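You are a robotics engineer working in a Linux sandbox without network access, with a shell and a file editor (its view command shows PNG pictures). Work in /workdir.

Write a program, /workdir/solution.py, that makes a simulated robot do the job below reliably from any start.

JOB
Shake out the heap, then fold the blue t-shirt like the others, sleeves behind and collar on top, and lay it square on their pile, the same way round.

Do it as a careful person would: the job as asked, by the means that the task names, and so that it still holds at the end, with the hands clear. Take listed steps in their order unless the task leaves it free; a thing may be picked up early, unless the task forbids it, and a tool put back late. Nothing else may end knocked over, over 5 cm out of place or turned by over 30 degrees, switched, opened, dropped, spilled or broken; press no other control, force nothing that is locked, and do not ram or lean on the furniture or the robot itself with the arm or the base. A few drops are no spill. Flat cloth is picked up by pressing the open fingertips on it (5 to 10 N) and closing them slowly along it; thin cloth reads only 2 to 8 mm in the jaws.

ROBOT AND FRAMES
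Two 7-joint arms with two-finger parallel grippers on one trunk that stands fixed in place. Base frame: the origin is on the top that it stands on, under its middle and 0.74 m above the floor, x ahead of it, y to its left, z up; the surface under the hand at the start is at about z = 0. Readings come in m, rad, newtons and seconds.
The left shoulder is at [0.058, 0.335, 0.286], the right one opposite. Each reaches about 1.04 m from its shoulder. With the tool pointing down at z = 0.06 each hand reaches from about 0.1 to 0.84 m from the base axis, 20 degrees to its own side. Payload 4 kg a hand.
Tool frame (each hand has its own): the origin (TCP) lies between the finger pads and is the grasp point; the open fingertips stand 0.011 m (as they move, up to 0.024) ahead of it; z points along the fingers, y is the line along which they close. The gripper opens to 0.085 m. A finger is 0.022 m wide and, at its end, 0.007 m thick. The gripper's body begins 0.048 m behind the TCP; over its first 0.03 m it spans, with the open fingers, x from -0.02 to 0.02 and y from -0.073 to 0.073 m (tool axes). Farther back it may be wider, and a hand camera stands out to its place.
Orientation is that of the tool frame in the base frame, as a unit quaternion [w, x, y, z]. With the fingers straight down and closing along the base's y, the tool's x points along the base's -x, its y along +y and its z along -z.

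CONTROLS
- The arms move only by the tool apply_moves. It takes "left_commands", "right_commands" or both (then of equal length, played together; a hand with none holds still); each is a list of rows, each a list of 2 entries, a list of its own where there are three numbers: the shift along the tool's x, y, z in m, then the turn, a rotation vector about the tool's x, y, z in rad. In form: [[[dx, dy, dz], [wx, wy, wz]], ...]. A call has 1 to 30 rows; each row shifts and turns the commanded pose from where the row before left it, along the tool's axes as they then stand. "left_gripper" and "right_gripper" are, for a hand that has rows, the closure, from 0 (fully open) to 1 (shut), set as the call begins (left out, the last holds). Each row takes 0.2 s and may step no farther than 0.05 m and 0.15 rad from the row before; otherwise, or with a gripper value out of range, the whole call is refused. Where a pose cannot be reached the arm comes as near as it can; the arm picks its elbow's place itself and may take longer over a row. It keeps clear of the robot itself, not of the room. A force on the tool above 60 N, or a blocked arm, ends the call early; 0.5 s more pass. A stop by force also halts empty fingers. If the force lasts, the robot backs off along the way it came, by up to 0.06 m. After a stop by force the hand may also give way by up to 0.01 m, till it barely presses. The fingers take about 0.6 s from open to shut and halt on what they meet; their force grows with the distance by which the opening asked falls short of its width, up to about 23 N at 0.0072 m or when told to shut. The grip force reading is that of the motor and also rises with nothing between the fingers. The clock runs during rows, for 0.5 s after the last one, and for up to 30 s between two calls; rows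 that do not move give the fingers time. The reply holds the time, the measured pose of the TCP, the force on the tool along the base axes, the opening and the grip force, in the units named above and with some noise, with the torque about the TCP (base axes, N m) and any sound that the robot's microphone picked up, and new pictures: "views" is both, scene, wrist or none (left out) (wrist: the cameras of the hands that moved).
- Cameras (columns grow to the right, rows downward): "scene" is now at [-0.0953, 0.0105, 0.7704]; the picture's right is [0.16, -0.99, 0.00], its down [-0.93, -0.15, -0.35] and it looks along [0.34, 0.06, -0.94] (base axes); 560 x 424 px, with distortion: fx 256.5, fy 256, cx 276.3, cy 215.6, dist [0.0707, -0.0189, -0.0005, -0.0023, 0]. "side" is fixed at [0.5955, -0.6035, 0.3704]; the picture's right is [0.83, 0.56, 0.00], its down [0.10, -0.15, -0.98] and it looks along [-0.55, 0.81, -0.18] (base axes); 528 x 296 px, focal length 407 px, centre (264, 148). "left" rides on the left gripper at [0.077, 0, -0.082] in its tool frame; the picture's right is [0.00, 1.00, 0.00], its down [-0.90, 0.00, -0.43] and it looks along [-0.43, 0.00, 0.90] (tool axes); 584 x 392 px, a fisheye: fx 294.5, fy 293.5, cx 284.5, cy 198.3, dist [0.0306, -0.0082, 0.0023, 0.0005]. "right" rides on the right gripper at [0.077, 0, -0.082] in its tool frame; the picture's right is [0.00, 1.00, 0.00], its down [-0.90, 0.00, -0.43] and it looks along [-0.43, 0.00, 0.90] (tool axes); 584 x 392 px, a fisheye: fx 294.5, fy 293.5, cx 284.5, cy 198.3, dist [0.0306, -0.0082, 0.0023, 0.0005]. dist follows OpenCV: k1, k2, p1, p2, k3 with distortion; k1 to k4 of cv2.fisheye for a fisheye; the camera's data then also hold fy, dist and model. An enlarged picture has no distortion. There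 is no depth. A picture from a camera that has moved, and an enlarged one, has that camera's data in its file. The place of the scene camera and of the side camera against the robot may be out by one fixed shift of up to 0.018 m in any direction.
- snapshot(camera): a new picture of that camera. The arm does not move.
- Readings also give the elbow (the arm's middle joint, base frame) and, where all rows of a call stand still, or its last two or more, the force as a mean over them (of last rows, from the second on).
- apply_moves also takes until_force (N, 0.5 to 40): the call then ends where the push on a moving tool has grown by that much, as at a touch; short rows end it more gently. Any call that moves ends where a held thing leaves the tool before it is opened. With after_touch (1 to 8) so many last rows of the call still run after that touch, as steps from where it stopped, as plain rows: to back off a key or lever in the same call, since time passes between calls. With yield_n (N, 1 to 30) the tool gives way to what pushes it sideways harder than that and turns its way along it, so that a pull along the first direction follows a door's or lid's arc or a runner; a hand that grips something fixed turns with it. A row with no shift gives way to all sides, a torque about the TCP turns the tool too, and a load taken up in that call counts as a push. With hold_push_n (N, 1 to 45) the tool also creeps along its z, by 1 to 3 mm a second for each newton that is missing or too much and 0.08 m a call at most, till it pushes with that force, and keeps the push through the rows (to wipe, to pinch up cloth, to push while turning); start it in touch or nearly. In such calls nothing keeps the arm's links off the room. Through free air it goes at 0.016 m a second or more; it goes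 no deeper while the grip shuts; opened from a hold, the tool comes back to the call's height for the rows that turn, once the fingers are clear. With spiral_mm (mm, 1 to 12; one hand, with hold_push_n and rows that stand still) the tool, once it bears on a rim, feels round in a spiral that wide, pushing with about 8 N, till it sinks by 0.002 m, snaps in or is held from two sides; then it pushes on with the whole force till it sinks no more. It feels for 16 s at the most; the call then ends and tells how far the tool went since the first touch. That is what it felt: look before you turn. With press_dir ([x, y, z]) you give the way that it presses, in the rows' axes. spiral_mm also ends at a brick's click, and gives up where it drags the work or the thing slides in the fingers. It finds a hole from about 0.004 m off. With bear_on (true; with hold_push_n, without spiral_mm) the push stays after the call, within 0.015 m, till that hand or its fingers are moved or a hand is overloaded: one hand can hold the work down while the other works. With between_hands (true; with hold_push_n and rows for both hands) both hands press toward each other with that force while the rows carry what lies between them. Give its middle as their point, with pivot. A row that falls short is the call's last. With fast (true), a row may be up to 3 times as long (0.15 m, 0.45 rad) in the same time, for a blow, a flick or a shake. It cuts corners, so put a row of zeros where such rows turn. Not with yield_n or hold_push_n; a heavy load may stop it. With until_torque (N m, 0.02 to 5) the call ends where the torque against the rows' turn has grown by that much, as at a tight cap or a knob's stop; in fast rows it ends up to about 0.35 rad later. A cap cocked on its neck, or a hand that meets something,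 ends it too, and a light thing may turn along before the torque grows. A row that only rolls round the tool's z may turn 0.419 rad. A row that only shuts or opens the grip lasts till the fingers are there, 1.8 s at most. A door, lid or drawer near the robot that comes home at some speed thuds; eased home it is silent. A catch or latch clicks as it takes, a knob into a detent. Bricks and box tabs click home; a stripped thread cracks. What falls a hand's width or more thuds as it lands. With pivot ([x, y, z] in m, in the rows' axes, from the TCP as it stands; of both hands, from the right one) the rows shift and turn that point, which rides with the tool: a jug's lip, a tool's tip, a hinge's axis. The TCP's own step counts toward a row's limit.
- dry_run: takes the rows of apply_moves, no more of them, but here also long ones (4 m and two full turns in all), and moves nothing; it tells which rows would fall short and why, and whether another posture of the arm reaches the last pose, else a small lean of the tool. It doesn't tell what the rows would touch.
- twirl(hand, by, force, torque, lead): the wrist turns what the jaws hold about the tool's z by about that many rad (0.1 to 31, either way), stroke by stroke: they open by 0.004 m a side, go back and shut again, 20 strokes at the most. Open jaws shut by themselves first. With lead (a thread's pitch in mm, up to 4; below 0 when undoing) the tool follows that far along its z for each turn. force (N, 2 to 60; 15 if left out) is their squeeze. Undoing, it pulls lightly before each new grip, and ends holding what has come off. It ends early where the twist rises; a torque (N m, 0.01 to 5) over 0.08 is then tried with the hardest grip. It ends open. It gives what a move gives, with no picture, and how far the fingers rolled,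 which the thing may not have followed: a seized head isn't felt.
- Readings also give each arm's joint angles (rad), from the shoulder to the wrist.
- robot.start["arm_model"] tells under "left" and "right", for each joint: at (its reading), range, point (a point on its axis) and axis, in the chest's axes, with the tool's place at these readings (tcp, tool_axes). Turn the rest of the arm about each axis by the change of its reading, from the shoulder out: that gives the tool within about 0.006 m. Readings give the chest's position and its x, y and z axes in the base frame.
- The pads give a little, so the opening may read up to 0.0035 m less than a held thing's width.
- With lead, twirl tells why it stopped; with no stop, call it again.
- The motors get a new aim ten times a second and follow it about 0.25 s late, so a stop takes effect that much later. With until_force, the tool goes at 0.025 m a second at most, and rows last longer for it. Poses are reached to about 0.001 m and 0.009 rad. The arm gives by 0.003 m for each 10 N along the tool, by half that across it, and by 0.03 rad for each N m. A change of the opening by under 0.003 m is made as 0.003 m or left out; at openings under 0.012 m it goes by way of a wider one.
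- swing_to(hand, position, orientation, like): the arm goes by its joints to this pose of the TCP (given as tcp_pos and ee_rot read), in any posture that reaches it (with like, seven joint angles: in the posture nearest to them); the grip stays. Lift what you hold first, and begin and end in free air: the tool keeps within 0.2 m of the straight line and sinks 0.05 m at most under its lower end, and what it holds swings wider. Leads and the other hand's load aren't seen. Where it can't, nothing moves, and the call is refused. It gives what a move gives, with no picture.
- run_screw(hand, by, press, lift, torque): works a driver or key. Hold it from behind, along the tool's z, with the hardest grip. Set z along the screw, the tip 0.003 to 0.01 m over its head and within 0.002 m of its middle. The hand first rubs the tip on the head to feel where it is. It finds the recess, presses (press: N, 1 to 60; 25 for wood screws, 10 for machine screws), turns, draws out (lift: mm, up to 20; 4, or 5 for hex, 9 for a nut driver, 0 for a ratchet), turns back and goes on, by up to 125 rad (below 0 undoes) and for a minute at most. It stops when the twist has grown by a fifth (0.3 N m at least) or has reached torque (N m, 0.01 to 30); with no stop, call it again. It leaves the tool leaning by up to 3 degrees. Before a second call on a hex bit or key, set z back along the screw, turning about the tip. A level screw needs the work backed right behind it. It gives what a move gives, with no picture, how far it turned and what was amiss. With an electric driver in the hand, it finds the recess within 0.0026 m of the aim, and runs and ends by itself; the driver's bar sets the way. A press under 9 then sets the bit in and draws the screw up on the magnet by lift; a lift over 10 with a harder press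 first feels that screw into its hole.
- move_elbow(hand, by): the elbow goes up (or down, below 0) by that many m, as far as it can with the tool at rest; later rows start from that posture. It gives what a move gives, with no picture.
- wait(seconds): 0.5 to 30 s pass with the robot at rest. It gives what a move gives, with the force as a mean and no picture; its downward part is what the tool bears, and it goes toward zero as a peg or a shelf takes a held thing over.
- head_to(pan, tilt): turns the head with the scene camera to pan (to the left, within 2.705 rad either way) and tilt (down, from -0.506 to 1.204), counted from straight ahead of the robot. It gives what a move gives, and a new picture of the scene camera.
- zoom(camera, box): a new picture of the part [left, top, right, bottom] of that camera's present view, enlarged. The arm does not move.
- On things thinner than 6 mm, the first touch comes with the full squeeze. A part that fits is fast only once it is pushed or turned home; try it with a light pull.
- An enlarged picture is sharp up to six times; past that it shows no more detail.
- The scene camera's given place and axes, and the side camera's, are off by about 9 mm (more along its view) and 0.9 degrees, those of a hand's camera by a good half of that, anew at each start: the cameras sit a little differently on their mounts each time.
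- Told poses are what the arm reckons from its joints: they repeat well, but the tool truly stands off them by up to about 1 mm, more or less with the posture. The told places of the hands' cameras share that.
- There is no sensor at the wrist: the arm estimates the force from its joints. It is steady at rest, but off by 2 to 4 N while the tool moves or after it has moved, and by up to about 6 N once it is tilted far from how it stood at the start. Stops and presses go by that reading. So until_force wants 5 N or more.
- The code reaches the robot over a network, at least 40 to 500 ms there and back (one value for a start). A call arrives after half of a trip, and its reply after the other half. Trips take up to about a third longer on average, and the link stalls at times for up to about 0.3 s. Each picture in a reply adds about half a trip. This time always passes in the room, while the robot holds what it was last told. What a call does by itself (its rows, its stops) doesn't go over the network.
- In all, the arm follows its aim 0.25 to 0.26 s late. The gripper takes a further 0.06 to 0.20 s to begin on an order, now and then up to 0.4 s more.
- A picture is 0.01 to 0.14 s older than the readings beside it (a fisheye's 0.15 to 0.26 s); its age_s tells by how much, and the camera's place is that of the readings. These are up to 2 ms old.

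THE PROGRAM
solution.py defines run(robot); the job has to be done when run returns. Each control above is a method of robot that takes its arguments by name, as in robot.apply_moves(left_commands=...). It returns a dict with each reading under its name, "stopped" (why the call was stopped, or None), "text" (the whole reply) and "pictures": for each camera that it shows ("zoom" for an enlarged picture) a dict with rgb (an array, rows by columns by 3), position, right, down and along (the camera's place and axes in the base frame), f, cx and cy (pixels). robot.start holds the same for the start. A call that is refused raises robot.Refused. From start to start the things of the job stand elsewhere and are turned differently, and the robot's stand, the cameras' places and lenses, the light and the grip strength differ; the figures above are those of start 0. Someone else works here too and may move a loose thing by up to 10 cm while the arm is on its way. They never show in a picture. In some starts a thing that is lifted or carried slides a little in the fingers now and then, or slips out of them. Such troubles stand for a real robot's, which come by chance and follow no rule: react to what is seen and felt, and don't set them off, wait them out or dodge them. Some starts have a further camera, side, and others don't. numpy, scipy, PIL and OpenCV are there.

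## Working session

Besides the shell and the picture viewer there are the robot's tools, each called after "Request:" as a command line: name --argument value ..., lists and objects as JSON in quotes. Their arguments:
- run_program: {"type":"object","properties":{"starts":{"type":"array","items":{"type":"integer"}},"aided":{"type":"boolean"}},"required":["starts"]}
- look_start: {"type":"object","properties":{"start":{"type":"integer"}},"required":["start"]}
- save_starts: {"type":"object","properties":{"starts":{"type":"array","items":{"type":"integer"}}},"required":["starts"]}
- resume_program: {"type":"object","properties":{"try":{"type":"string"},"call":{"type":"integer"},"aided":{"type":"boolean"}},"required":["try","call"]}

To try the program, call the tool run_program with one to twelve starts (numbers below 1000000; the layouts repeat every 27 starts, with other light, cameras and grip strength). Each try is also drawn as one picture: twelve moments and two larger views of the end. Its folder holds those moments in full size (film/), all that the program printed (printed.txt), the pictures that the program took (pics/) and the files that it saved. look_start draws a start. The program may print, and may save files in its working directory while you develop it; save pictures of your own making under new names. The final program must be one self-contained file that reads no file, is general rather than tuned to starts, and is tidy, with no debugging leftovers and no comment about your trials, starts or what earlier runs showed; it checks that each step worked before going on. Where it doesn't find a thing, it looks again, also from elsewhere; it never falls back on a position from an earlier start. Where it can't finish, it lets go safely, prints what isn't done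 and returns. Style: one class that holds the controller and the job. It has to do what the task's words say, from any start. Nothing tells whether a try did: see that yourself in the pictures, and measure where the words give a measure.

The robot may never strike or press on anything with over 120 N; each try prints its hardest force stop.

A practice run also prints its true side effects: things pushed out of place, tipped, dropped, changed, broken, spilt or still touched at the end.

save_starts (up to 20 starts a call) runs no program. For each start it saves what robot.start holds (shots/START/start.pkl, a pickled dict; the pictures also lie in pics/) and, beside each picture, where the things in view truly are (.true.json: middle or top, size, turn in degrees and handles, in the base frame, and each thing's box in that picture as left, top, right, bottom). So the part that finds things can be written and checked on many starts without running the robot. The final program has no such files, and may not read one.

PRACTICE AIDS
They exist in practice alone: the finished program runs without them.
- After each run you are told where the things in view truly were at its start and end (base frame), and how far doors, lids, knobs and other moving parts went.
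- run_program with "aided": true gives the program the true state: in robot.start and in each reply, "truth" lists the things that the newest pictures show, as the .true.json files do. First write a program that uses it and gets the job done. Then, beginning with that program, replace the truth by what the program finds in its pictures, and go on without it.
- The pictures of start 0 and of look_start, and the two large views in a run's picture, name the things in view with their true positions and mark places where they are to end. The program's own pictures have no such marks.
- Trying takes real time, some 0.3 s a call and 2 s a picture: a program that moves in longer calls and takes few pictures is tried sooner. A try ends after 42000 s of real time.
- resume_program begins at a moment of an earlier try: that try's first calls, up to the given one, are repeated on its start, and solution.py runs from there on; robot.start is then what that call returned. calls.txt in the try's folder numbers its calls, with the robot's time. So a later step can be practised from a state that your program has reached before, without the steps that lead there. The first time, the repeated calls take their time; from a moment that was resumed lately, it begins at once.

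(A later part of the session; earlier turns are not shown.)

```bash
cd /workdir/dev; cat src/c_see* src/d_room*
```

```text
    # ---- Pictures ----

    def picture(self, camera, around=None):
        """A new picture, enlarged to what shows the points around, if any are given."""
        picture = dict(self.call("snapshot", camera=camera)["pictures"][camera], camera=camera)
        return picture if around is None else self.enlarged(picture, around)

    def enlarged(self, picture, around):
        pixels = self.project(picture, np.asarray(around, float))
        size = np.array(picture["rgb"].shape[1::-1])
        half = np.minimum((np.ptp(pixels, axis=0) / size).max(), 1) * size / 2
        middle = np.clip((pixels.min(0) + pixels.max(0)) / 2, half, size - half)
        reply = self.call("zoom", camera=picture["camera"], box=np.r_[middle - half, middle + half].astype(int).tolist())
        return dict(reply["pictures"]["zoom"], camera=picture["camera"])

    def in_camera(self, picture, points, mount):
        """Points in a camera's true axes. Its mount's error is a turn, an offset, and a shift against the robot."""
        turn, offset, shift = mount[picture["camera"]].reshape(3, 3)
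        axes = np.array([picture["right"], picture["down"], picture["along"]])
        return ((points - picture["position"] - shift) @ axes.T - offset) @ Rotation.from_rotvec(turn).as_matrix()

    def project(self, picture, points):
        x, y, z = np.moveaxis(self.in_camera(picture, points, self.mount), -1, 0)
        k = picture.get("dist", np.zeros(5))
        if picture.get("model") == "fisheye":
            angle = np.arctan2(np.hypot(x, y), z)
            scale = angle * np.polyval([*k[3::-1], 1], angle ** 2) / np.maximum(np.hypot(x, y), 1e-9)
            x, y, seen = x * scale, y * scale, angle < 1.2
        else:
            x, y = x / np.maximum(z, 1e-3), y / np.maximum(z, 1e-3)
            r2 = x * x + y * y
            scale, seen = np.polyval([k[4], k[1], k[0], 1], r2), r2 < 2.5
            x, y = (x * scale + 2 * k[2] * x * y + k[3] * (r2 + 2 * x * x),
                    y * scale + 2 * k[3] * x * y + k[2] * (r2 + 2 * y * y))
        pixels = np.stack([picture["f"] * x + picture["cx"], picture.get("fy", picture["f"]) * y + picture["cy"]], -1)
        return np.where(seen[..., None], pixels, -1e3)

    def sample(self, picture, points):
        """The colours that a picture shows at a grid of points, and where it shows them at all."""
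        pixels = self.project(picture, points).astype(np.float32)
        colours = cv2.remap(picture["rgb"].astype(np.float32), pixels, None, cv2.INTER_LINEAR, borderMode=cv2.BORDER_REPLICATE)
        return colours, np.all((pixels >= 0) & (pixels <= np.array(picture["rgb"].shape[1::-1]) - 1), -1)

    def top_view(self, picture, area, cell, height=0.0):
        """A picture laid on a level rectangle: its colours, where they are valid, and each cell's place."""
        steps = [np.arange(-half, half + cell / 2, cell) for half in area.half]
        places = area.centre + turned(np.stack(np.meshgrid(*steps), -1), area.angle)
        return *self.sample(picture, lifted(places, height)), places

    @staticmethod
    def blue(colours):
        red, green, blue = np.moveaxis(colours, -1, 0)
        return (blue > 1.35 * red + 8) & (green > 1.25 * red + 4)

    @staticmethod
    def yellow(colours):
        red, green, blue = np.moveaxis(colours, -1, 0)
        return (green > 1.55 * blue + 8) & (green > 0.72 * red) & (red > 60)

    @staticmethod
    def blob(mask):
        """The largest patch of a mask with its holes filled."""
        mask = cv2.morphologyEx(mask.astype(np.uint8), cv2.MORPH_OPEN, np.ones((3, 3), np.uint8))
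        contours = cv2.findContours(mask, cv2.RETR_EXTERNAL, cv2.CHAIN_APPROX_NONE)[0]
        largest = sorted(contours, key=cv2.contourArea)[-1:]
        return cv2.drawContours(np.zeros_like(mask), largest, -1, 1, cv2.FILLED) > 0

    @staticmethod
    def hull(mask):
        mask = mask.astype(np.uint8)
        return (cv2.fillConvexPoly(mask, cv2.convexHull(cv2.findNonZero(mask)), 1) if mask.any() else mask) > 0

    # ---- Calibration: the table's grain must fall on the same places in all pictures ----

    def grain(self, picture, area, cell):
        colours, seen, places = self.top_view(picture, area, cell)
        light = np.log(colours.mean(-1) + 5)
        plain = seen & ~self.blue(colours) & ~self.yellow(colours) & (box_distance(self.table, places) < -0.01)
        plain &= np.abs(light - np.median(light[plain])) < 0.4
        plain &= (self.clearance(places, []) > 0.01) & (box_distance(self.basin, places) > 0.04)
        detail = cv2.GaussianBlur(light, (0, 0), 1.0) - cv2.GaussianBlur(light, (0, 0), 4.0)
        return np.clip(detail, -0.03, 0.03), cv2.erode(plain.astype(np.uint8), np.ones((11, 11), np.uint8)) > 0, places

    @staticmethod
    def matches(first, second, search, size=40):
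        """Patches of one grain map found again in another: both places, and how sharply each way is told."""
        (detail, plain, places), (other, other_plain, _) = first, second
        cell, found, sums = length(places[0, 1] - places[0, 0]), [], []
        for row, column in itertools.product(*(range(search, n - size - search, size // 2) for n in detail.shape)):
            patch = np.s_[row:row + size, column:column + size]
            if plain[patch].all() and other_plain[patch].all():
                window = other[row - search:row + size + search, column - search:column + size + search]
                sums.append(cv2.matchTemplate(window, detail[patch], cv2.TM_CCOEFF_NORMED))
                _, peak, _, (x, y) = cv2.minMaxLoc(sums[-1])
                if peak < 0.5 or not (0 < x < 2 * search and 0 < y < 2 * search):
                    continue
                slope = np.array(np.gradient(sums[-1][y - 1:y + 2, x - 1:x + 2]))[::-1, 1, 1]
                near = sums[-1][y - 1:y + 2, x - 1:x + 2]
                mixed = (near[0, 2] + near[2, 0] - near[0, 0] - near[2, 2]) / 4
                curve = np.array([[2 * peak - near[1, 0] - near[1, 2], mixed], [mixed, 2 * peak - near[0, 1] - near[2, 1]]])
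                if np.linalg.eigvalsh(curve)[0] > 0.003:
                    shift = np.array([x, y]) - search + np.clip(np.linalg.solve(curve, slope), -1, 1)
                    place = places[patch].mean((0, 1))
                    found.append((place, place + shift * cell, np.linalg.cholesky(curve).T))
        return found

    def on_table(self, picture, places, mount):
        """Where what was put at these places comes to lie under other mounts."""
        rays = self.in_camera(picture, lifted(places, 0), self.mount)
        frame = self.in_camera(picture, np.vstack([np.zeros(3), np.eye(3)]), mount)
        back = np.linalg.inv(frame[1:] - frame[0])
        eye, rays = -frame[0] @ back, rays @ back
        return eye[:2] - rays[:, :2] * eye[2] / rays[:, 2:]

    def calibrate(self, overviews, close_ups):
        """Fits the cameras' mounts; returns whether enough patches of grain tie the hands' cameras to the head's."""
        area, cell = box((0.15, 0), 0, (0.6, 0.6)), 0.002
        spread = {camera: np.repeat([0.009, 0.006, 0.008] if camera == "scene" else [0.005, 0.003, 1e-5], 3)
                  for camera in self.mount}
        pictures = overviews + close_ups

        def mounts(values):
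            return {camera: part * spread[camera] for camera, part in zip(spread, values.reshape(-1, 9))}

        def misfits(values):
            return np.concatenate([np.zeros((0, 2))] + [np.einsum("nij,nj->ni", sharpness, self.on_table(
                one, here, mounts(values)) - self.on_table(other, there, mounts(values))) / (0.2 * cell)
                for one, other, here, there, sharpness in pairs])

        def residuals(values, tolerance):
            misfit = misfits(values)
            size = length(misfit)[:, None] / tolerance + 1e-9
            return np.r_[values, (misfit * np.sqrt(np.log1p(size ** 2)) / size).ravel()]

        values = np.zeros(9 * len(spread))
        for search, tolerances in ((24, (8, 3, 1.5)), (8, (2, 1))):
            maps, pairs = [self.grain(picture, area, cell) for picture in pictures], []
            for i, j in itertools.combinations(range(len(pictures)), 2):
                found = self.matches(maps[i], maps[j], search)
                if found:
                    pairs.append((pictures[i], pictures[j], *map(np.array, zip(*found))))
            for tolerance in tolerances:
                values = least_squares(residuals, values, args=(tolerance,), max_nfev=12).x
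            ties = [(one["camera"] == "scene") != (other["camera"] == "scene") for one, other, here, *_ in pairs for _ in here]
            agreeing = ((length(misfits(values)) < 1.5) & np.array(ties, bool)).sum()
            self.mount = mounts(values)
        return agreeing >= 25

    # ---- Finding the table, the basin and the pile ----

    @staticmethod
    def best_rectangle(score, places, seed, angles):
        """The rectangle round the seed that holds the greatest sum of a score map."""
        cell, side = length(places[0, 1] - places[0, 0]), max(score.shape)
        centre = (seed - places[0, 0]) / cell
        best = (-np.inf,)
        for angle in angles:
            basis = turned(np.eye(2), angle).T
            upright = cv2.warpAffine(score.astype(np.float32), np.c_[basis, centre - basis.sum(1) * (side - 0.5)],
                                     (2 * side, 2 * side), flags=cv2.INTER_LINEAR | cv2.WARP_INVERSE_MAP)
            sums = cv2.integral(upright - 1e-3)
            low, high = np.full(2, side - 12), np.full(2, side + 12)
            for axis in (0, 1) * 3:
                table = sums if axis == 0 else sums.T
                run = table[high[1 - axis]] - table[low[1 - axis]]
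                low[axis], high[axis] = run[:side].argmin(), side + run[side:].argmax()
                total = run[high[axis]] - run[low[axis]]
            if total > best[0]:
                best = (total, box(seed + turned((low + high) / 2 - side, angle) * cell, angle, (high - low) / 2 * cell))
        return best[1]

    def fit_rectangle(self, score, places, seed):
        rough = self.best_rectangle(score, places, seed, np.radians(np.arange(0, 90, 5)))
        return self.best_rectangle(score, places, seed, rough.angle + np.radians(np.arange(-4, 4.1, 0.5)))

    def find_table(self, pictures):
        """The table top is the rectangle that is coloured like the ground round the robot's middle."""
        total = count = 0
        for picture in pictures:
            colours, seen, places = self.top_view(picture, box((0.1, 0), 0, (0.9, 0.9)), 0.006)
            shade = np.log(cv2.GaussianBlur(colours, (0, 0), 1.0) + 5)
            shade -= np.median(shade[seen & (length(places - (0.08, 0.03)) < 0.25)], 0)
            light = shade.mean(-1)
            unlike = np.hypot(np.minimum(light, 0) / 0.33, length(shade - light[..., None]) / 0.14)
            cloth = self.blue(colours) | self.yellow(colours)
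            total, count = total + np.clip(2 - 2 * unlike, -1, 0.7) * (seen & ~cloth), count + seen
        return self.fit_rectangle(total / np.maximum(count, 1), places, np.array([0.15, 0.0]))

    def find_basin(self, picture, near, radius):
        """The basin shows four edges at its rim and four dark grooves at its foot. Returns how clear they are, and the basin."""
        def search(centre, reach, cell, angles):
            best, layers, (long, short) = (-np.inf,), [], np.round((BASIN_HALF - 0.002) / cell).astype(int)
            for height, blur, darkest in ((BASIN_HEIGHT, 0.8, 0.5), (0.003, 0.003 / cell, 0.8)):
                colours, seen, places = self.top_view(picture, box(centre, 0, (reach + 0.2,) * 2), cell, height)
                light = np.log(colours.mean(-1) + 20)
                free = seen & (box_distance(self.table, places) < 0.12) & ~self.blue(colours) & ~self.yellow(colours)
                layers += [cv2.GaussianBlur(light, (0, 0), blur), free & (light > np.median(light[free]) - darkest)]
            layers, middle = np.dstack(layers).astype(np.float32), (len(seen) - 1) / 2
            inside = np.abs(np.arange(len(seen)) - middle) * cell <= reach
            for angle in angles:
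                warp = cv2.getRotationMatrix2D((middle, middle), np.degrees(angle), 1)
                rim, rim_free, foot, foot_free = np.moveaxis(cv2.warpAffine(layers, warp, seen.shape), -1, 0)
                score = 0
                for axis, offset, run in ((1, long, short), (0, short, long)):
                    edge = np.abs(np.gradient(rim, axis=axis)) - np.abs(np.gradient(rim, axis=1 - axis))
                    groove = sum(np.roll(foot, sense * round(0.012 / cell), axis) - foot for sense in (-1, 1))
                    for line in (np.clip(edge, 0, 0.05) * rim_free + 0.001, np.clip(groove, 0, 0.15) * foot_free + 0.03):
                        line = np.log(cv2.blur(line, (int(1.7 * run) | 1, 3) if axis == 0 else (3, int(1.7 * run) | 1)))
                        score = score + np.roll(line, offset, axis) + np.roll(line, -offset, axis)
                row, column = np.unravel_index(np.where(np.outer(inside, inside), score, -np.inf).argmax(), seen.shape)
                if score[row, column] > best[0]:
                    best = (score[row, column], places.mean((0, 1)) + turned([column - middle, row - middle], angle) * cell, angle)
            return best

        _, centre, angle = search(near, radius, 0.004, np.radians(np.arange(0, 180, 3)))
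        score, centre, angle = search(centre, 0.015, 0.002, angle + np.radians(np.arange(-3, 3.1, 0.5)))
        return np.exp(score / 8), box(centre, angle, BASIN_HALF, BASIN_HEIGHT)

    def find_pile(self, picture):
        """The pile's top as a rectangle whose angle points to its collar, or None."""
        colours, seen, places = self.top_view(picture, box((0, 0.1), 0, (0.7, 0.7)), 0.005, PILE_EDGE_HEIGHT)
        top = self.blob(self.yellow(colours) & seen & (box_distance(self.table, places) < 0.01))
        if not 0.02 < top.sum() * 0.005 ** 2 < 0.07:
            return None
        seed = places[top].mean(0)
        colours, seen, places = self.top_view(picture, box(seed, 0, (0.18, 0.18)), 0.0015, PILE_EDGE_HEIGHT)
        pile = self.fit_rectangle(2.0 * self.blob(self.yellow(colours) & seen) - 1, places, seed)
        if pile.half[1] > pile.half[0]:
            pile = box(pile.centre, pile.angle + np.pi / 2, pile.half[::-1])
        light = np.log(self.top_view(picture, box(pile.centre, pile.angle, pile.half - (0.01, 0.03)), 0.001, PILE_EDGE_HEIGHT)[0].mean(-1) + 5)
        seams = np.abs(cv2.GaussianBlur(light, (0, 0), 2) - cv2.GaussianBlur(light, (0, 0), 6)).mean(0)
        collar = pile.angle + np.pi * (seams[:32].mean() > seams[-32:].mean())
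        return box(pile.centre + COLLAR_RISE / 2 * unit(collar), wrap(collar), pile.half + (COLLAR_RISE / 2, 0), PILE_HEIGHT)

    # ---- Finding the shirt ----

    def find_print(self, colours, cloth, places):
        """Where on the cloth the print's yellow body shows, and its pale wings, which are its upper part. Either may be None."""
        body = self.yellow(colours) & cloth & (colours[..., 0] > 0.7 * colours[cloth, 2].sum() / max(cloth.sum(), 1))
        if self.blob(body).sum() * CELL ** 2 < 1e-4:
            return None, None
        middle = places[body].mean(0)
        red = colours[..., 0]
        pale = cloth & ~self.blue(colours) & (colours[..., 2] > 0.7 * red) & (red > 0.6 * np.median(red[body]))
        wings = self.blob(pale & (length(places - middle) < 0.05))
        return middle, places[wings].mean(0) if wings.sum() * CELL ** 2 > 2e-4 else None

    def find_shirt(self, pictures, height=0.006):
        """The ground that the shirt covers in all of the pictures at once, or None."""
        covered, found = True, False
        for picture in pictures:
            colours, seen, places = self.top_view(picture, box(self.table.centre, 0, (0.78, 0.78)), CELL, height)
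            yellow = self.yellow(colours) & (box_distance(self.pile, places) > 0.05) & (box_distance(self.table, places) < 0)
            cloth = (self.blue(colours) | yellow) & seen & (box_distance(self.table, places) < 0.05)
            cloth = self.blob(cv2.morphologyEx(cloth.astype(np.uint8), cv2.MORPH_CLOSE, np.ones((3, 3) if len(pictures) == 1 else (5, 5), np.uint8)))
            covered, found = covered & (cloth | ~seen | (colours.mean(-1) < 45)), found | cloth
        mask = self.blob(covered & found).astype(np.uint8)
        if mask.sum() * CELL ** 2 < 0.04 * SHIRT_AREA:
            return None
        columns, rows = cv2.findContours(mask, cv2.RETR_EXTERNAL, cv2.CHAIN_APPROX_NONE)[0][0][:, 0].T
        outside, inside = (cv2.distanceTransform(part, cv2.DIST_L2, cv2.DIST_MASK_PRECISE) for part in (1 - mask, mask))
        emblem, wings = self.find_print(colours, cloth, places)
        return SimpleNamespace(
            mask=mask, places=places, points=places[mask > 0], rim=places[rows, columns], emblem=emblem, wings=wings,
            share=mask.sum() * CELL ** 2 / SHIRT_AREA, distance=(outside - inside + mask - 0.5) * CELL)

    @staticmethod
    def outside(shirt, points):
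        """How far plane points lie outside the shirt, negative on it."""
        return map_coordinates(shirt.distance, np.moveaxis(points - shirt.places[0, 0], -1, 0)[::-1] / CELL, order=1, mode="nearest")

    def fit_shape(self, shirt, edge, guesses, tries=1):
        """Fits points of an outline to the shirt's. Returns the misfit, and the frame at the hem's middle facing the collar."""
        inner = edge * 0.8 + (0.03, 0)

        def misfit(pose):
            on_edge, within = (self.outside(shirt, pose[..., None, :2] + turned(part, pose[..., 2:])) for part in (edge, inner))
            return np.minimum(np.abs(on_edge), 0.02).mean(-1) + np.clip(within, 0, 0.02).mean(-1)

        misfits, fits = misfit(guesses), []
        while np.isfinite(misfits).any() and len(fits) < tries:
            best = guesses[misfits.argmin()]
            misfits[np.abs(wrap(guesses[:, 2] - best[2])) < 0.4] = np.inf
            fit = minimize(misfit, best, method="Nelder-Mead", options=dict(
                initial_simplex=best + np.vstack([np.zeros(3), np.diag([0.01, 0.01, 0.05])]), xatol=3e-4, fatol=1e-5))
            fits.append((fit.fun, box(fit.x[:2], wrap(fit.x[2]), (0, 0))))
        return min(fits, key=lambda fit: fit[0], default=(np.inf, None))

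    def fit_hem(self, shirt):
        """Fits the shirt's lower part, however the rest lies. An edge that the print comes near to is a fold, not the hem."""
        edge, rim = along_edges(OUTLINE, 90), shirt.rim[::3]
        one, other = (rim[i] for i in np.nonzero(np.abs(length(rim[:, None] - rim) - HEM_WIDTH + 0.01) < 0.025))
        guesses = np.c_[(one + other) / 2, bearing(other - one) + np.pi / 2]
        if shirt.emblem is not None:
            guesses = guesses[((shirt.emblem - guesses[:, :2]) * unit(guesses[:, 2])).sum(1) > 0.1]
        return self.fit_shape(shirt, edge[edge[:, 0] < 0.16], guesses, 4)

    def fit_front(self, shirt):
        """Fits the shirt as lying face up, with each side spread or tucked under, and with its hem maybe turned over.

        The frame also tells which sides are spread, by how much the hem falls short, and what share of the rest is filled."""
        middle, fits = shirt.points.mean(0), []
        angles = bearing(shirt.emblem - middle) + np.arange(-0.8, 0.81, 0.04)
        guesses = np.c_[shirt.emblem - turned(PRINT_AT, angles), angles]
        for spread in ((), (1,), (-1,), (1, -1)):
            left, right = (1 if side in spread else CREASE for side in (1, -1))
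            edge = along_edges(np.clip(OUTLINE, (0, -right), (1, left)), 140)
            firm = (edge[:, 0] > 0.06) & ((np.abs(edge[:, 0] - 0.31) > 0.085) | (np.abs(edge[:, 1]) < 0.105))
            misfit, frame = self.fit_shape(shirt, edge[firm], guesses)
            along, across = local(frame, shirt.points).T
            frame.short = along[np.abs(across) < 0.04].min(initial=0.1)
            edge[:, 0] = np.maximum(edge[:, 0], frame.short)
            frame.spread, frame.filled = spread, shirt.share * SHIRT_AREA / cv2.contourArea(edge.astype(np.float32))
            fits.append((misfit, frame))
        return min(fits, key=lambda fit: fit[0])

    def flank(self, shirt, frame, side):
        """How far out a side of the shirt lies at the stations along it."""
        along, across = local(frame, shirt.points).T
        return np.array([(side * across[np.abs(along - station) < 0.01]).max(initial=0) for station in STATIONS])

    def has_moved(self, colour, before, after):
        """Whether a colour shows in new places; an arm can only hide it."""
        old, new = (colour(picture["rgb"].astype(np.float32)) for picture in (before, after))
        thing = self.blob(old)
        new &= after["rgb"].max(-1) > 0.6 * np.median(before["rgb"][thing].max(-1))
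        new &= cv2.dilate(thing.astype(np.uint8), np.ones((41, 41), np.uint8)) > 0
        new &= cv2.dilate((old | thing).astype(np.uint8), np.ones((5, 5), np.uint8)) == 0
        return self.blob(new).sum() > 25

    # ---- Room on the table ----

    def clearance(self, points, things):
        """How far plane points lie from the robot's feet and from the things."""
        gaps = [length(points - self.shoulder[hand][:2]) - 0.05 for hand in HANDS]
        gaps += [box_distance(thing, points) for thing in (box((0, 0), 0, (0.09, 0.05)), self.pile, *things)]
        return np.min(gaps, 0)

    def spots(self, outline, angles, basin):
        """For each angle the best place for a garment of this outline, as (handicap, place, angle). Sleeves need little room."""
        rim, found = along_edges(outline, 80), []
        sleeve = np.abs(rim[:, 1]) > 0.165
        grid = np.mgrid[0.27:0.55:0.0125, -0.25:0.2:0.0125].reshape(2, -1).T
        for angle in angles:
            offset = turned(rim.mean(0), angle)
            points = grid[:, None] + turned(rim, angle) - offset
            room = np.minimum(self.clearance(points, [basin]) + 0.015 * sleeve, 0.045 * sleeve - box_distance(self.table, points))
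            reach = np.array([length(points[:, rim[:, 0] < 0.03] - self.shoulder[hand][:2]) for hand in HANDS])
            handicap = (600 * np.maximum(0.04 - room.min(1), 0) + 90 * length(grid - HANDIEST)
                        + 200 * np.maximum(0.22 - reach.min((0, 2)), 0) + 200 * np.maximum(reach.max((0, 2)) - 0.76, 0))
            found.append((handicap.min(), grid[handicap.argmin()] - offset, angle))
        return sorted(found, key=lambda spot: spot[0])

    def basin_ways(self, heap):
        """Ways to slide the basin along an edge of the table, those that leave the best room for the shirt first."""
        def free(basin):
            return (box_distance(self.table, basin.centre) < -0.059 and box_distance(basin, heap).min() > 0.01
                    and self.clearance(along_edges(box_corners(basin), 60), []).min() > 0.025)

        ways, start, limit = [], local(self.table, self.basin.centre), self.table.half - 0.06
        square = self.basin.angle + wrap(4 * (self.table.angle - self.basin.angle)) / 4
        for axis, sense, turn in itertools.product((0, 1), (-1, 1), np.radians((0, -45, 45, -90, 90))):
            lane, forward = start.copy(), -np.sign(start[1 - axis]) * np.eye(2)[1 - axis]
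            lane[axis] = sense * limit[axis]
            for run in np.arange(0.6, 0.1, -0.02) if length(lane - start) < 0.22 else ():
                way = [box(placed(self.table, lane + share * run * forward), square + share * turn, BASIN_HALF, BASIN_HEIGHT)
                       for share in np.linspace(0.05, 1, 10)]
                if all(map(free, way)):
                    handicap = np.mean([spot[0] for spot in self.spots(OUTLINE, np.radians((55, 85, 100)), way[-1])])
                    ways.append((handicap + 2 * abs(turn) + 5 * run, [self.basin, *way[::3]]))
                    break
        return [way for _, way in sorted(ways, key=lambda entry: entry[0])]

    def basin_plan(self, way, things):
        """The easiest plan for sliding the basin through these poses by the middle of one of its walls."""
        choices = []
        for hand, wall in itertools.product(HANDS, range(4)):
            outward = [basin.angle + wall * np.pi / 2 for basin in way]
            grips = [(basin.centre + (BASIN_HALF[wall % 2] - 0.005) * unit(angle), angle + np.pi / 2)
                     for basin, angle in zip(way, outward)]
            if all(0.2 < length(place - self.shoulder[hand][:2]) < 0.75 for place, _ in grips):
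                above = [waypoint(place, BASIN_HEIGHT + 0.05, yaw, FIXED) for place, yaw in (grips[0], grips[-1])]
                held = [waypoint(place, BASIN_HEIGHT - 0.024, yaw, FIXED) for place, yaw in grips]
                lookout = waypoint((grips[0][0] + way[0].centre) / 2, 0.27, grips[0][1], CARRY)
                choices.append({hand: [lookout, above[0], *held, above[1]]})
        return self.easiest(self.drafts(choices), things) if choices else None
```

```bash
cd /workdir/dev; cat src/e_cloth*
```

```text
    # ---- Handling cloth ----

    @staticmethod
    def approach(place, yaw, gap, floor=0.0):
        """Three waypoints down to the cloth. Open fingers are shorter than shut ones."""
        return [waypoint(place, floor + 0.15, yaw, CARRY), waypoint(place, floor + 0.04, yaw, PINCH),
                waypoint(place, floor + 0.009 - 0.013 * (gap / FULL_GAP) ** 2, yaw, PINCH)]

    def set_down(self, place, yaw, ahead, lean=0.0, floor=0.0):
        """Three waypoints that tip the held pleat over ahead, and draw the fingers out from under it."""
        return [waypoint(place, floor + 0.012, yaw, PLACE, lean * ahead),
                waypoint(place + WIPE * ahead, floor + WIPE_RISE, yaw, LEAVE, lean * ahead),
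                waypoint(place + WIPE * ahead, 0.13, yaw, HANG, lean * ahead / 2)]

    def holding(self, hands):
        return all(self.state[hand + "_finger_gap"] > 0.0012 for hand in hands)

    def pinch(self, plan, shirt, gap, sweeps, at=1):
        """Follows a plan down the approach at that waypoint, presses, and shuts the jaws while they sweep along the cloth."""
        self.set_out(plan, gap=gap)
        if at > 1:
            self.follow(plan, 1, at)
        if self.has_moved(self.blue, shirt.overview, self.follow(plan, at, at + 1, views="scene")["pictures"]["scene"]):
            raise Setback("the shirt has been moved")
        self.follow(plan, at + 1, at + 2, step=0.02)
        still, press = {hand: [] for hand in plan.hands}, dict(hold_push_n=7)
        for _ in range(4):
            self.move(still, rest=3, **press)
            if all(self.state[hand + "_force"][2] > 3.5 for hand in plan.hands):
                break
        shares = np.array([[0.34], [0.67], [1], [1]])
        self.move(self.shifted({hand: shares * np.r_[sweep, 0] for hand, sweep in zip(plan.hands, sweeps)}), gap=0, **press)
        if not self.holding(plan.hands):
            self.move(still, rest=2, **press)
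        self.check_hold(plan.hands)

    def check_hold(self, hands):
        if not self.holding(hands):
            raise Setback("the jaws are empty")

    def let_go(self, plan, at, gap=0.02):
        """Opens the jaws at the waypoint where a set_down begins, and follows the plan to its end."""
        with suppress(Blocked):
            self.follow(plan, at, at + 1, step=0.015, gap=gap, rest=2)
        self.withdraw(plan, at + 1)

    # ---- Shaking out ----

    def far_ends(self, shirt, aslant):
        """Grips at the two ends of the shirt's longest extent, or of the longest that lies well aslant to it."""
        chords = (shirt.rim[::2, None] - shirt.rim[::2]).reshape(-1, 2)
        longest = bearing(chords[length(chords).argmax()])
        if aslant:
            longest = bearing(chords[(length(chords) * (np.abs(np.sin(bearing(chords) - longest)) > 0.55)).argmax()])
        frame = box(shirt.points.mean(0), longest, (0, 0))
        for _ in range(1 if aslant else 2):
            along, across = local(frame, shirt.points).T
            ends = placed(frame, [[end - sense * HEAP_INSET, across[sense * (end - along) < 0.014].mean()]
                                  for sense, end in ((1, along.max()), (-1, along.min()))])
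            frame.angle = bearing(ends[0] - ends[1])
        return ends

    def hem_corners(self, shirt, frame):
        rim, grips = local(frame, shirt.rim), []
        for side in (1, -1):
            corner = rim[(rim @ (-1, side) - 10 * np.maximum(length(rim - OUTLINE[0] * (1, side)) - 0.05, 0)).argmax()]
            grips.append(corner + HEM_INSET * (1, -side))
        return placed(frame, grips)

    def hanging_plan(self, grips, gap, sweep, freedom, roll):
        """A plan that lifts the shirt by two places; with no roll the jaws close across the line between them."""
        span, choices = length(grips[0] - grips[1]) - 2 * sweep, []
        for pair in (grips, grips[::-1]):
            line = bearing(pair[0] - pair[1])
            turn = wrap(np.pi / 2 - line)
            if abs(turn) < 1.9:
                yaws = {hand: line + roll + np.pi * (hand == "left") for hand in HANDS}
                choices.append({hand: self.approach(grip, yaws[hand], gap) + [
                    waypoint(grip - SIDE[hand] * sweep * unit(line), 0.12, yaws[hand], CARRY),
                    waypoint(self.middle + (0, SIDE[hand] * span / 2), HANG_HEIGHT, yaws[hand] + turn, freedom, (0, 0.15 * SIDE[hand]))]
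                    for hand, grip in zip(HANDS, pair)})
        return self.easiest(self.drafts(choices, back=False, flip=2 * np.pi if freedom is LOOSE and not roll else np.pi), [self.basin])

    def hang_up(self, shirt, grips, gap, sweep, freedom, roll):
        """Lifts the shirt by two places, draws it taut and shakes it."""
        span, plan = length(grips[0] - grips[1]) - 2 * sweep, self.hanging_plan(grips, gap, sweep, freedom, roll)
        if not plan.clear:
            plan = self.hanging_plan(grips, gap, sweep, freedom, np.pi / 2 - roll)
        self.pinch(plan, shirt, gap, [route[plan.keys[4], :2] - route[plan.keys[3], :2] for route in plan.routes.values()])
        self.follow(plan, 3, 5)
        if self.holding(HANDS):
            self.move(self.shifted({hand: [(0, SIDE[hand] * (0.5 - span) / 2, 0)] for hand in HANDS}), step=0.01, until_force=6)
        strokes = np.array([(0, 0, 0), *STROKES, (0, 0, 0)])
        self.travel(self.shifted({hand: strokes - (0, SIDE[hand] * SLACK, 0) for hand in HANDS}), step=0.145, fast=True)
        self.call("wait", seconds=0.5)

    def front_shows(self, by_hem):
        """Whether the hanging shirt turns its front to the robot. A print that hangs upside down may be on a flap of its back."""
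        middle = np.mean([self.here(hand)[:3] for hand in HANDS], 0)
        places = np.stack(np.meshgrid(np.arange(-0.11, 0.11, CELL), np.arange(-0.46, -0.1 if by_hem else 0.045, CELL)), -1)
        points = middle + np.concatenate([0 * places[..., :1], places], -1)
        colours, _ = self.sample(self.picture("scene", points.reshape(-1, 3)), points)
        emblem, wings = self.find_print(colours, self.hull(self.blob(self.blue(colours))), places)
        return emblem is not None and (by_hem or wings is None or wings[1] > emblem[1])

    def lay_out(self, spots, depth, freedom):
        """Trails the hanging shirt down on the best of the spots: (handicap, held edge's place, its way, turn of the hands)."""
        now = {hand: self.here(hand) for hand in HANDS}
        span, drafts = length(now["left"][:2] - now["right"][:2]), []
        for handicap, place, ahead, turn in sorted(spots, key=lambda spot: spot[0])[:5]:
            routes = {}
            for hand in HANDS:
                offset, yaw = (0, SIDE[hand] * span / 2), now[hand][3] + turn
                end, first = place + turned(offset, turn), place - (depth + DRAG) * ahead
                route = [now[hand]] + [
                    waypoint(now[hand][:2] - offset + share * (first - now[hand][:2] + offset) + turned(offset, share * turn),
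                             HANG_HEIGHT + share * (depth + 0.04 - HANG_HEIGHT), now[hand][3] + share * turn, freedom)
                    for share in (1 / 3, 2 / 3, 1)]
                route += [waypoint(end - (depth + DRAG - 0.03) * ahead, depth - 0.02, yaw, freedom),
                          waypoint(end - 0.045 * ahead, 0.035, yaw, CARRY, 0.8 * LAYING_LEAN * ahead),
                          *self.set_down(end, yaw, ahead, LAYING_LEAN)]
                routes[hand] = route + [self.parked(hand, route[-1])]
            drafts.append(self.draft(routes, True, handicap))
        plan = self.easiest(drafts, [self.basin])
        self.follow(plan, 0, 6)
        self.let_go(plan, 6)

    def shake_roughly(self, shirt, grips, depth):
        """Shakes the shirt by any two places, and lays it so that its hem is likely to be free and face up."""
        self.tucked = None
        angles = np.radians(np.arange(-172.5, 180, 15))
        spots = self.spots(np.where(HUNG_OUTLINE > 0.3, depth, HUNG_OUTLINE), angles[np.abs(np.sin(angles)) < 0.8], self.basin)
        self.hang_up(shirt, grips, HEAP_GAP, HEAP_SWEEP, LOOSE, 0)
        front = np.pi * self.front_shows(by_hem=False)
        self.lay_out([(handicap, place, -unit(angle), wrap(angle - front)) for handicap, place, angle in spots
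                      if np.cos(angle - front) > 0], depth, LOOSE)

    def shake_by_ends(self, shirt, aslant):
        self.shake_roughly(shirt, self.far_ends(shirt, aslant), 0.31)

    def shake_by_shoulders(self, shirt, frame):
        rim = local(frame, shirt.rim)
        corners = placed(frame, [rim[(rim @ (1, side)).argmax()] for side in (1, -1)])
        grips = np.array([shirt.points[length(shirt.points - corner) < 0.03].mean(0) for corner in corners])
        self.shake_roughly(shirt, grips, np.clip(local(frame, grips)[:, 0].max(), 0.31, 0.39))

    def shake_by_hem(self, shirt, frame):
        """Ends with the shirt face up, and with its collar pointing a way from which the hands can turn it to the pile."""
        self.hang_up(shirt, self.hem_corners(shirt, frame), HEM_GAP, HEM_SWEEP, CARRY, np.pi / 2)
        front = np.pi * self.front_shows(by_hem=True)
        self.lay_out([(handicap, place, -unit(angle), wrap(angle - front)) for handicap, place, angle in self.flat_spots
                      if abs(wrap(angle - front)) < 2], SHIRT_LENGTH - 0.02, CARRY)
        self.tucked = set()

    # ---- Folding ----

    def tuck(self, shirt, frame):
        """Lifts the shirt by the ends of a crease till a side hangs free, and lays it back with that side trailing under."""
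        side = frame.spread[0]
        crease = CREASE + ROUNDING
        if len(frame.spread) == 1:
            crease += np.clip(CREASE - np.median(self.flank(shirt, frame, -side)), -0.005, 0.005)
        line = box(placed(frame, (0, side * (crease + TAPER * SHIRT_LENGTH / 2))), frame.angle - side * TAPER, (0, 0))
        along, across = local(line, shirt.points).T
        on_line = along[np.abs(across + side * 0.004) < CELL]
        ends = placed(line, [(on_line.min() + TUCK_INSET, 0), (on_line.max() - TUCK_INSET, 0)])
        inward, height = unit(line.angle - side * np.pi / 2), np.clip((side * across).max() + 0.005, 0.08, 0.15)
        gap, yaw, routes = TUCK_GAP, line.angle, []
        for grip, sense in zip(ends, (-1, 1)):
            held = grip + gap / 2 * inward + sense * TAUT * unit(line.angle)
            arc = [(0.8 * height, height, 0), (height + OVERSHOOT, height - 0.01, 0), (0.04, 0.035, 0.8)]
            routes.append(self.approach(grip, yaw, gap)
                          + [waypoint(held + way * inward, up, yaw, CARRY, -lean * FOLDING_LEAN * inward) for way, up, lean in arc]
                          + self.set_down(held, yaw, -inward, FOLDING_LEAN))
        choices = [dict(zip(HANDS, pair)) for pair in (routes, routes[::-1]) if pair[0][0][1] > pair[1][0][1] - 0.12]
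        plan = self.easiest(self.drafts(choices), [self.basin])
        self.pinch(plan, shirt, gap, [gap / 2 * inward] * 2)
        self.tucked.add(side)
        self.follow(plan, 3, 5, step=0.025)
        self.follow(plan, 5, 7, step=0.025)
        self.let_go(plan, 7)

    def way_to_pile(self, start, facing):
        """Places and facings for the hanging shirt, between the mast and the left arm's column to the pile's collar end."""
        goal = placed(self.pile, TOUCH_DOWN)
        stops = [(*start, facing), (*PASSAGE[0], 1.05), (*PASSAGE[1], 1.2), (*goal, self.pile.angle)]
        if goal[1] > 0.33:
            stops.insert(3, (-0.17, 0.29, (self.pile.angle + 0.9) / 2))
        return np.vstack([np.linspace(one, other, int(abs(one[2] - other[2]) / 0.5) + 2)[1:] for one, other in zip(stops, stops[1:])])

    def stacking_plan(self, middle, angle, half):
        """A plan for both hands from the strip's middle to the pile, and back by the same way; also its last waypoint of the carry."""
        drop, ahead = FOLDED_LENGTH - FOLD_GAP / 2, -unit(self.pile.angle)
        top, end = middle + 0.9 * drop * unit(angle), placed(self.pile, LET_GO)
        way = self.way_to_pile(top, angle)
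        first_yaw, yaw, last_yaw = np.array([min(angle, 1.2), angle, self.pile.angle]) + np.pi / 2
        trailed = [waypoint(way[-1, :2] + share * (end - way[-1, :2]), PILE_HEIGHT + height, last_yaw, CARRY if share else LAND,
                            FOLDING_LEAN * ahead) for share, height in TRAILING]
        # Each stage: its waypoints, how much farther out the hands stand, their share of the toe-in, and how firmly it is kept.
        stages = [([waypoint(middle, 0.19, first_yaw, HANG)], 0.06, 0, 0),
                  (self.approach(middle, yaw, FOLD_GAP, 0.002), 0, 0, (0, 30, 30)),
                  ([waypoint(top, height, yaw, RAISE) for height in (drop + 0.02, CARRY_HEIGHT)], FOLD_TAUT, 1, (30, 15)),
                  ([waypoint(stop[:2], CARRY_HEIGHT, stop[2] + np.pi / 2, THREAD) for stop in way], FOLD_TAUT, 1, 10),
                  (trailed, FOLD_TAUT, (1, 1, 1, 1, 0.8), (22, 22, 18, 14, 10)),
                  (self.set_down(end, last_yaw, ahead, FOLDING_LEAN, PILE_HEIGHT + 0.006), FOLD_TAUT, 0.6, (10, 10, 0))]
        route = np.vstack([stage[0] for stage in stages])
        spread, toe, route[:, 10] = np.hstack([[np.broadcast_to(entry, len(points)) for entry in rest] for points, *rest in stages])
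        outward, toe, splay, choices = unit(route[:, 3]), TOE_IN * toe, max((HAND_SPACING - 2 * half) / 0.28, 0), []
        for flip, skew in itertools.product((np.pi, 0), SKEWS):
            choices.append({hand: route.copy() for hand in HANDS})
            for hand, own in choices[-1].items():
                own[:, :2] += SIDE[hand] * (half + spread - FOLD_GAP / 4 * toe)[:, None] * outward
                own[:, 4:6] += (SIDE[hand] * (splay + toe)[:, None] - skew) * outward
                own[:, 3] += flip
        plan, over = self.easiest(self.drafts(choices, back=False, flip=2 * np.pi), [self.basin, self.pile]), 6 + len(way)
        return self.with_return(plan, (over + 4, 5), (2, 0)), over

    def stack(self, shirt, frame):
        """Lifts the strip by its middle, so that it hangs in half, and trails it over the pile with the collar half on top."""
        self.locate_pile()
        self.turn_head(FRONT_VIEW)
        left, right = (np.polyfit(STATIONS, side * self.flank(shirt, frame, side), 1) for side in (1, -1))
        slope, offset = (left + right) / 2
        frame = box(placed(frame, (0, offset)), frame.angle + slope, (0, 0))
        fold = local(frame, shirt.rim)[:, 0].max() - FOLDED_LENGTH
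        plan, over = self.stacking_plan(placed(frame, (fold, 0)), frame.angle, np.polyval(left - right, fold) / 2 - FOLD_INSET)
        self.pinch(plan, shirt, FOLD_GAP, [FOLD_GAP / 2 * unit(frame.angle)] * 2, at=2)
        try:
            for first, last, step in ((4, 6, 0.03), (6, over, 0.035), (over, over + 6, 0.025)):
                self.check_hold(HANDS)
                self.follow(plan, first, last, step=step)
        except Setback:
            self.retrace(plan, 5, over + 6)
            raise
        self.let_go(plan, over + 6, FOLD_GAP / 2)

    def fetch(self, shirt):
        """Brings the shirt back to the middle of the table with one hand, from the pile or from where it has fallen."""
        self.tucked = None
        grip, choices = shirt.points[self.outside(shirt, shirt.points).argmin()], []
        stops = np.array([self.middle] + [stop for stop in (*PASSAGE, (-0.17, 0.29)) if stop[0] > grip[0] - 0.06] + [grip])
        for hand in HANDS:
            yaws = np.unwrap(self.azimuth(hand, stops)) + np.pi
            way = [waypoint(stop, FETCH_HEIGHT, yaw, ROAM) for stop, yaw in zip(stops, yaws)]
            down = self.approach(grip, yaws[-1], HEAP_GAP, PILE_HEIGHT * (box_distance(self.pile, grip) < 0.02))
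            choices.append({hand: [*way, *down, down[0], *way[::-1], waypoint(self.middle, 0.1, yaws[0], LOOSE), way[0]]})
        plan, at = self.easiest(self.drafts(choices, flip=np.pi / 2), [self.basin]), len(stops) + 1
        try:
            self.pinch(plan, shirt, HEAP_GAP, [(HEAP_SWEEP, 0)], at)
        except Setback:
            self.retrace(plan, 0, at + 2)
            raise
        self.follow(plan, at + 2, len(plan.keys) - 3, step=0.035)
        self.let_go(plan, len(plan.keys) - 3, HEAP_GAP)
```

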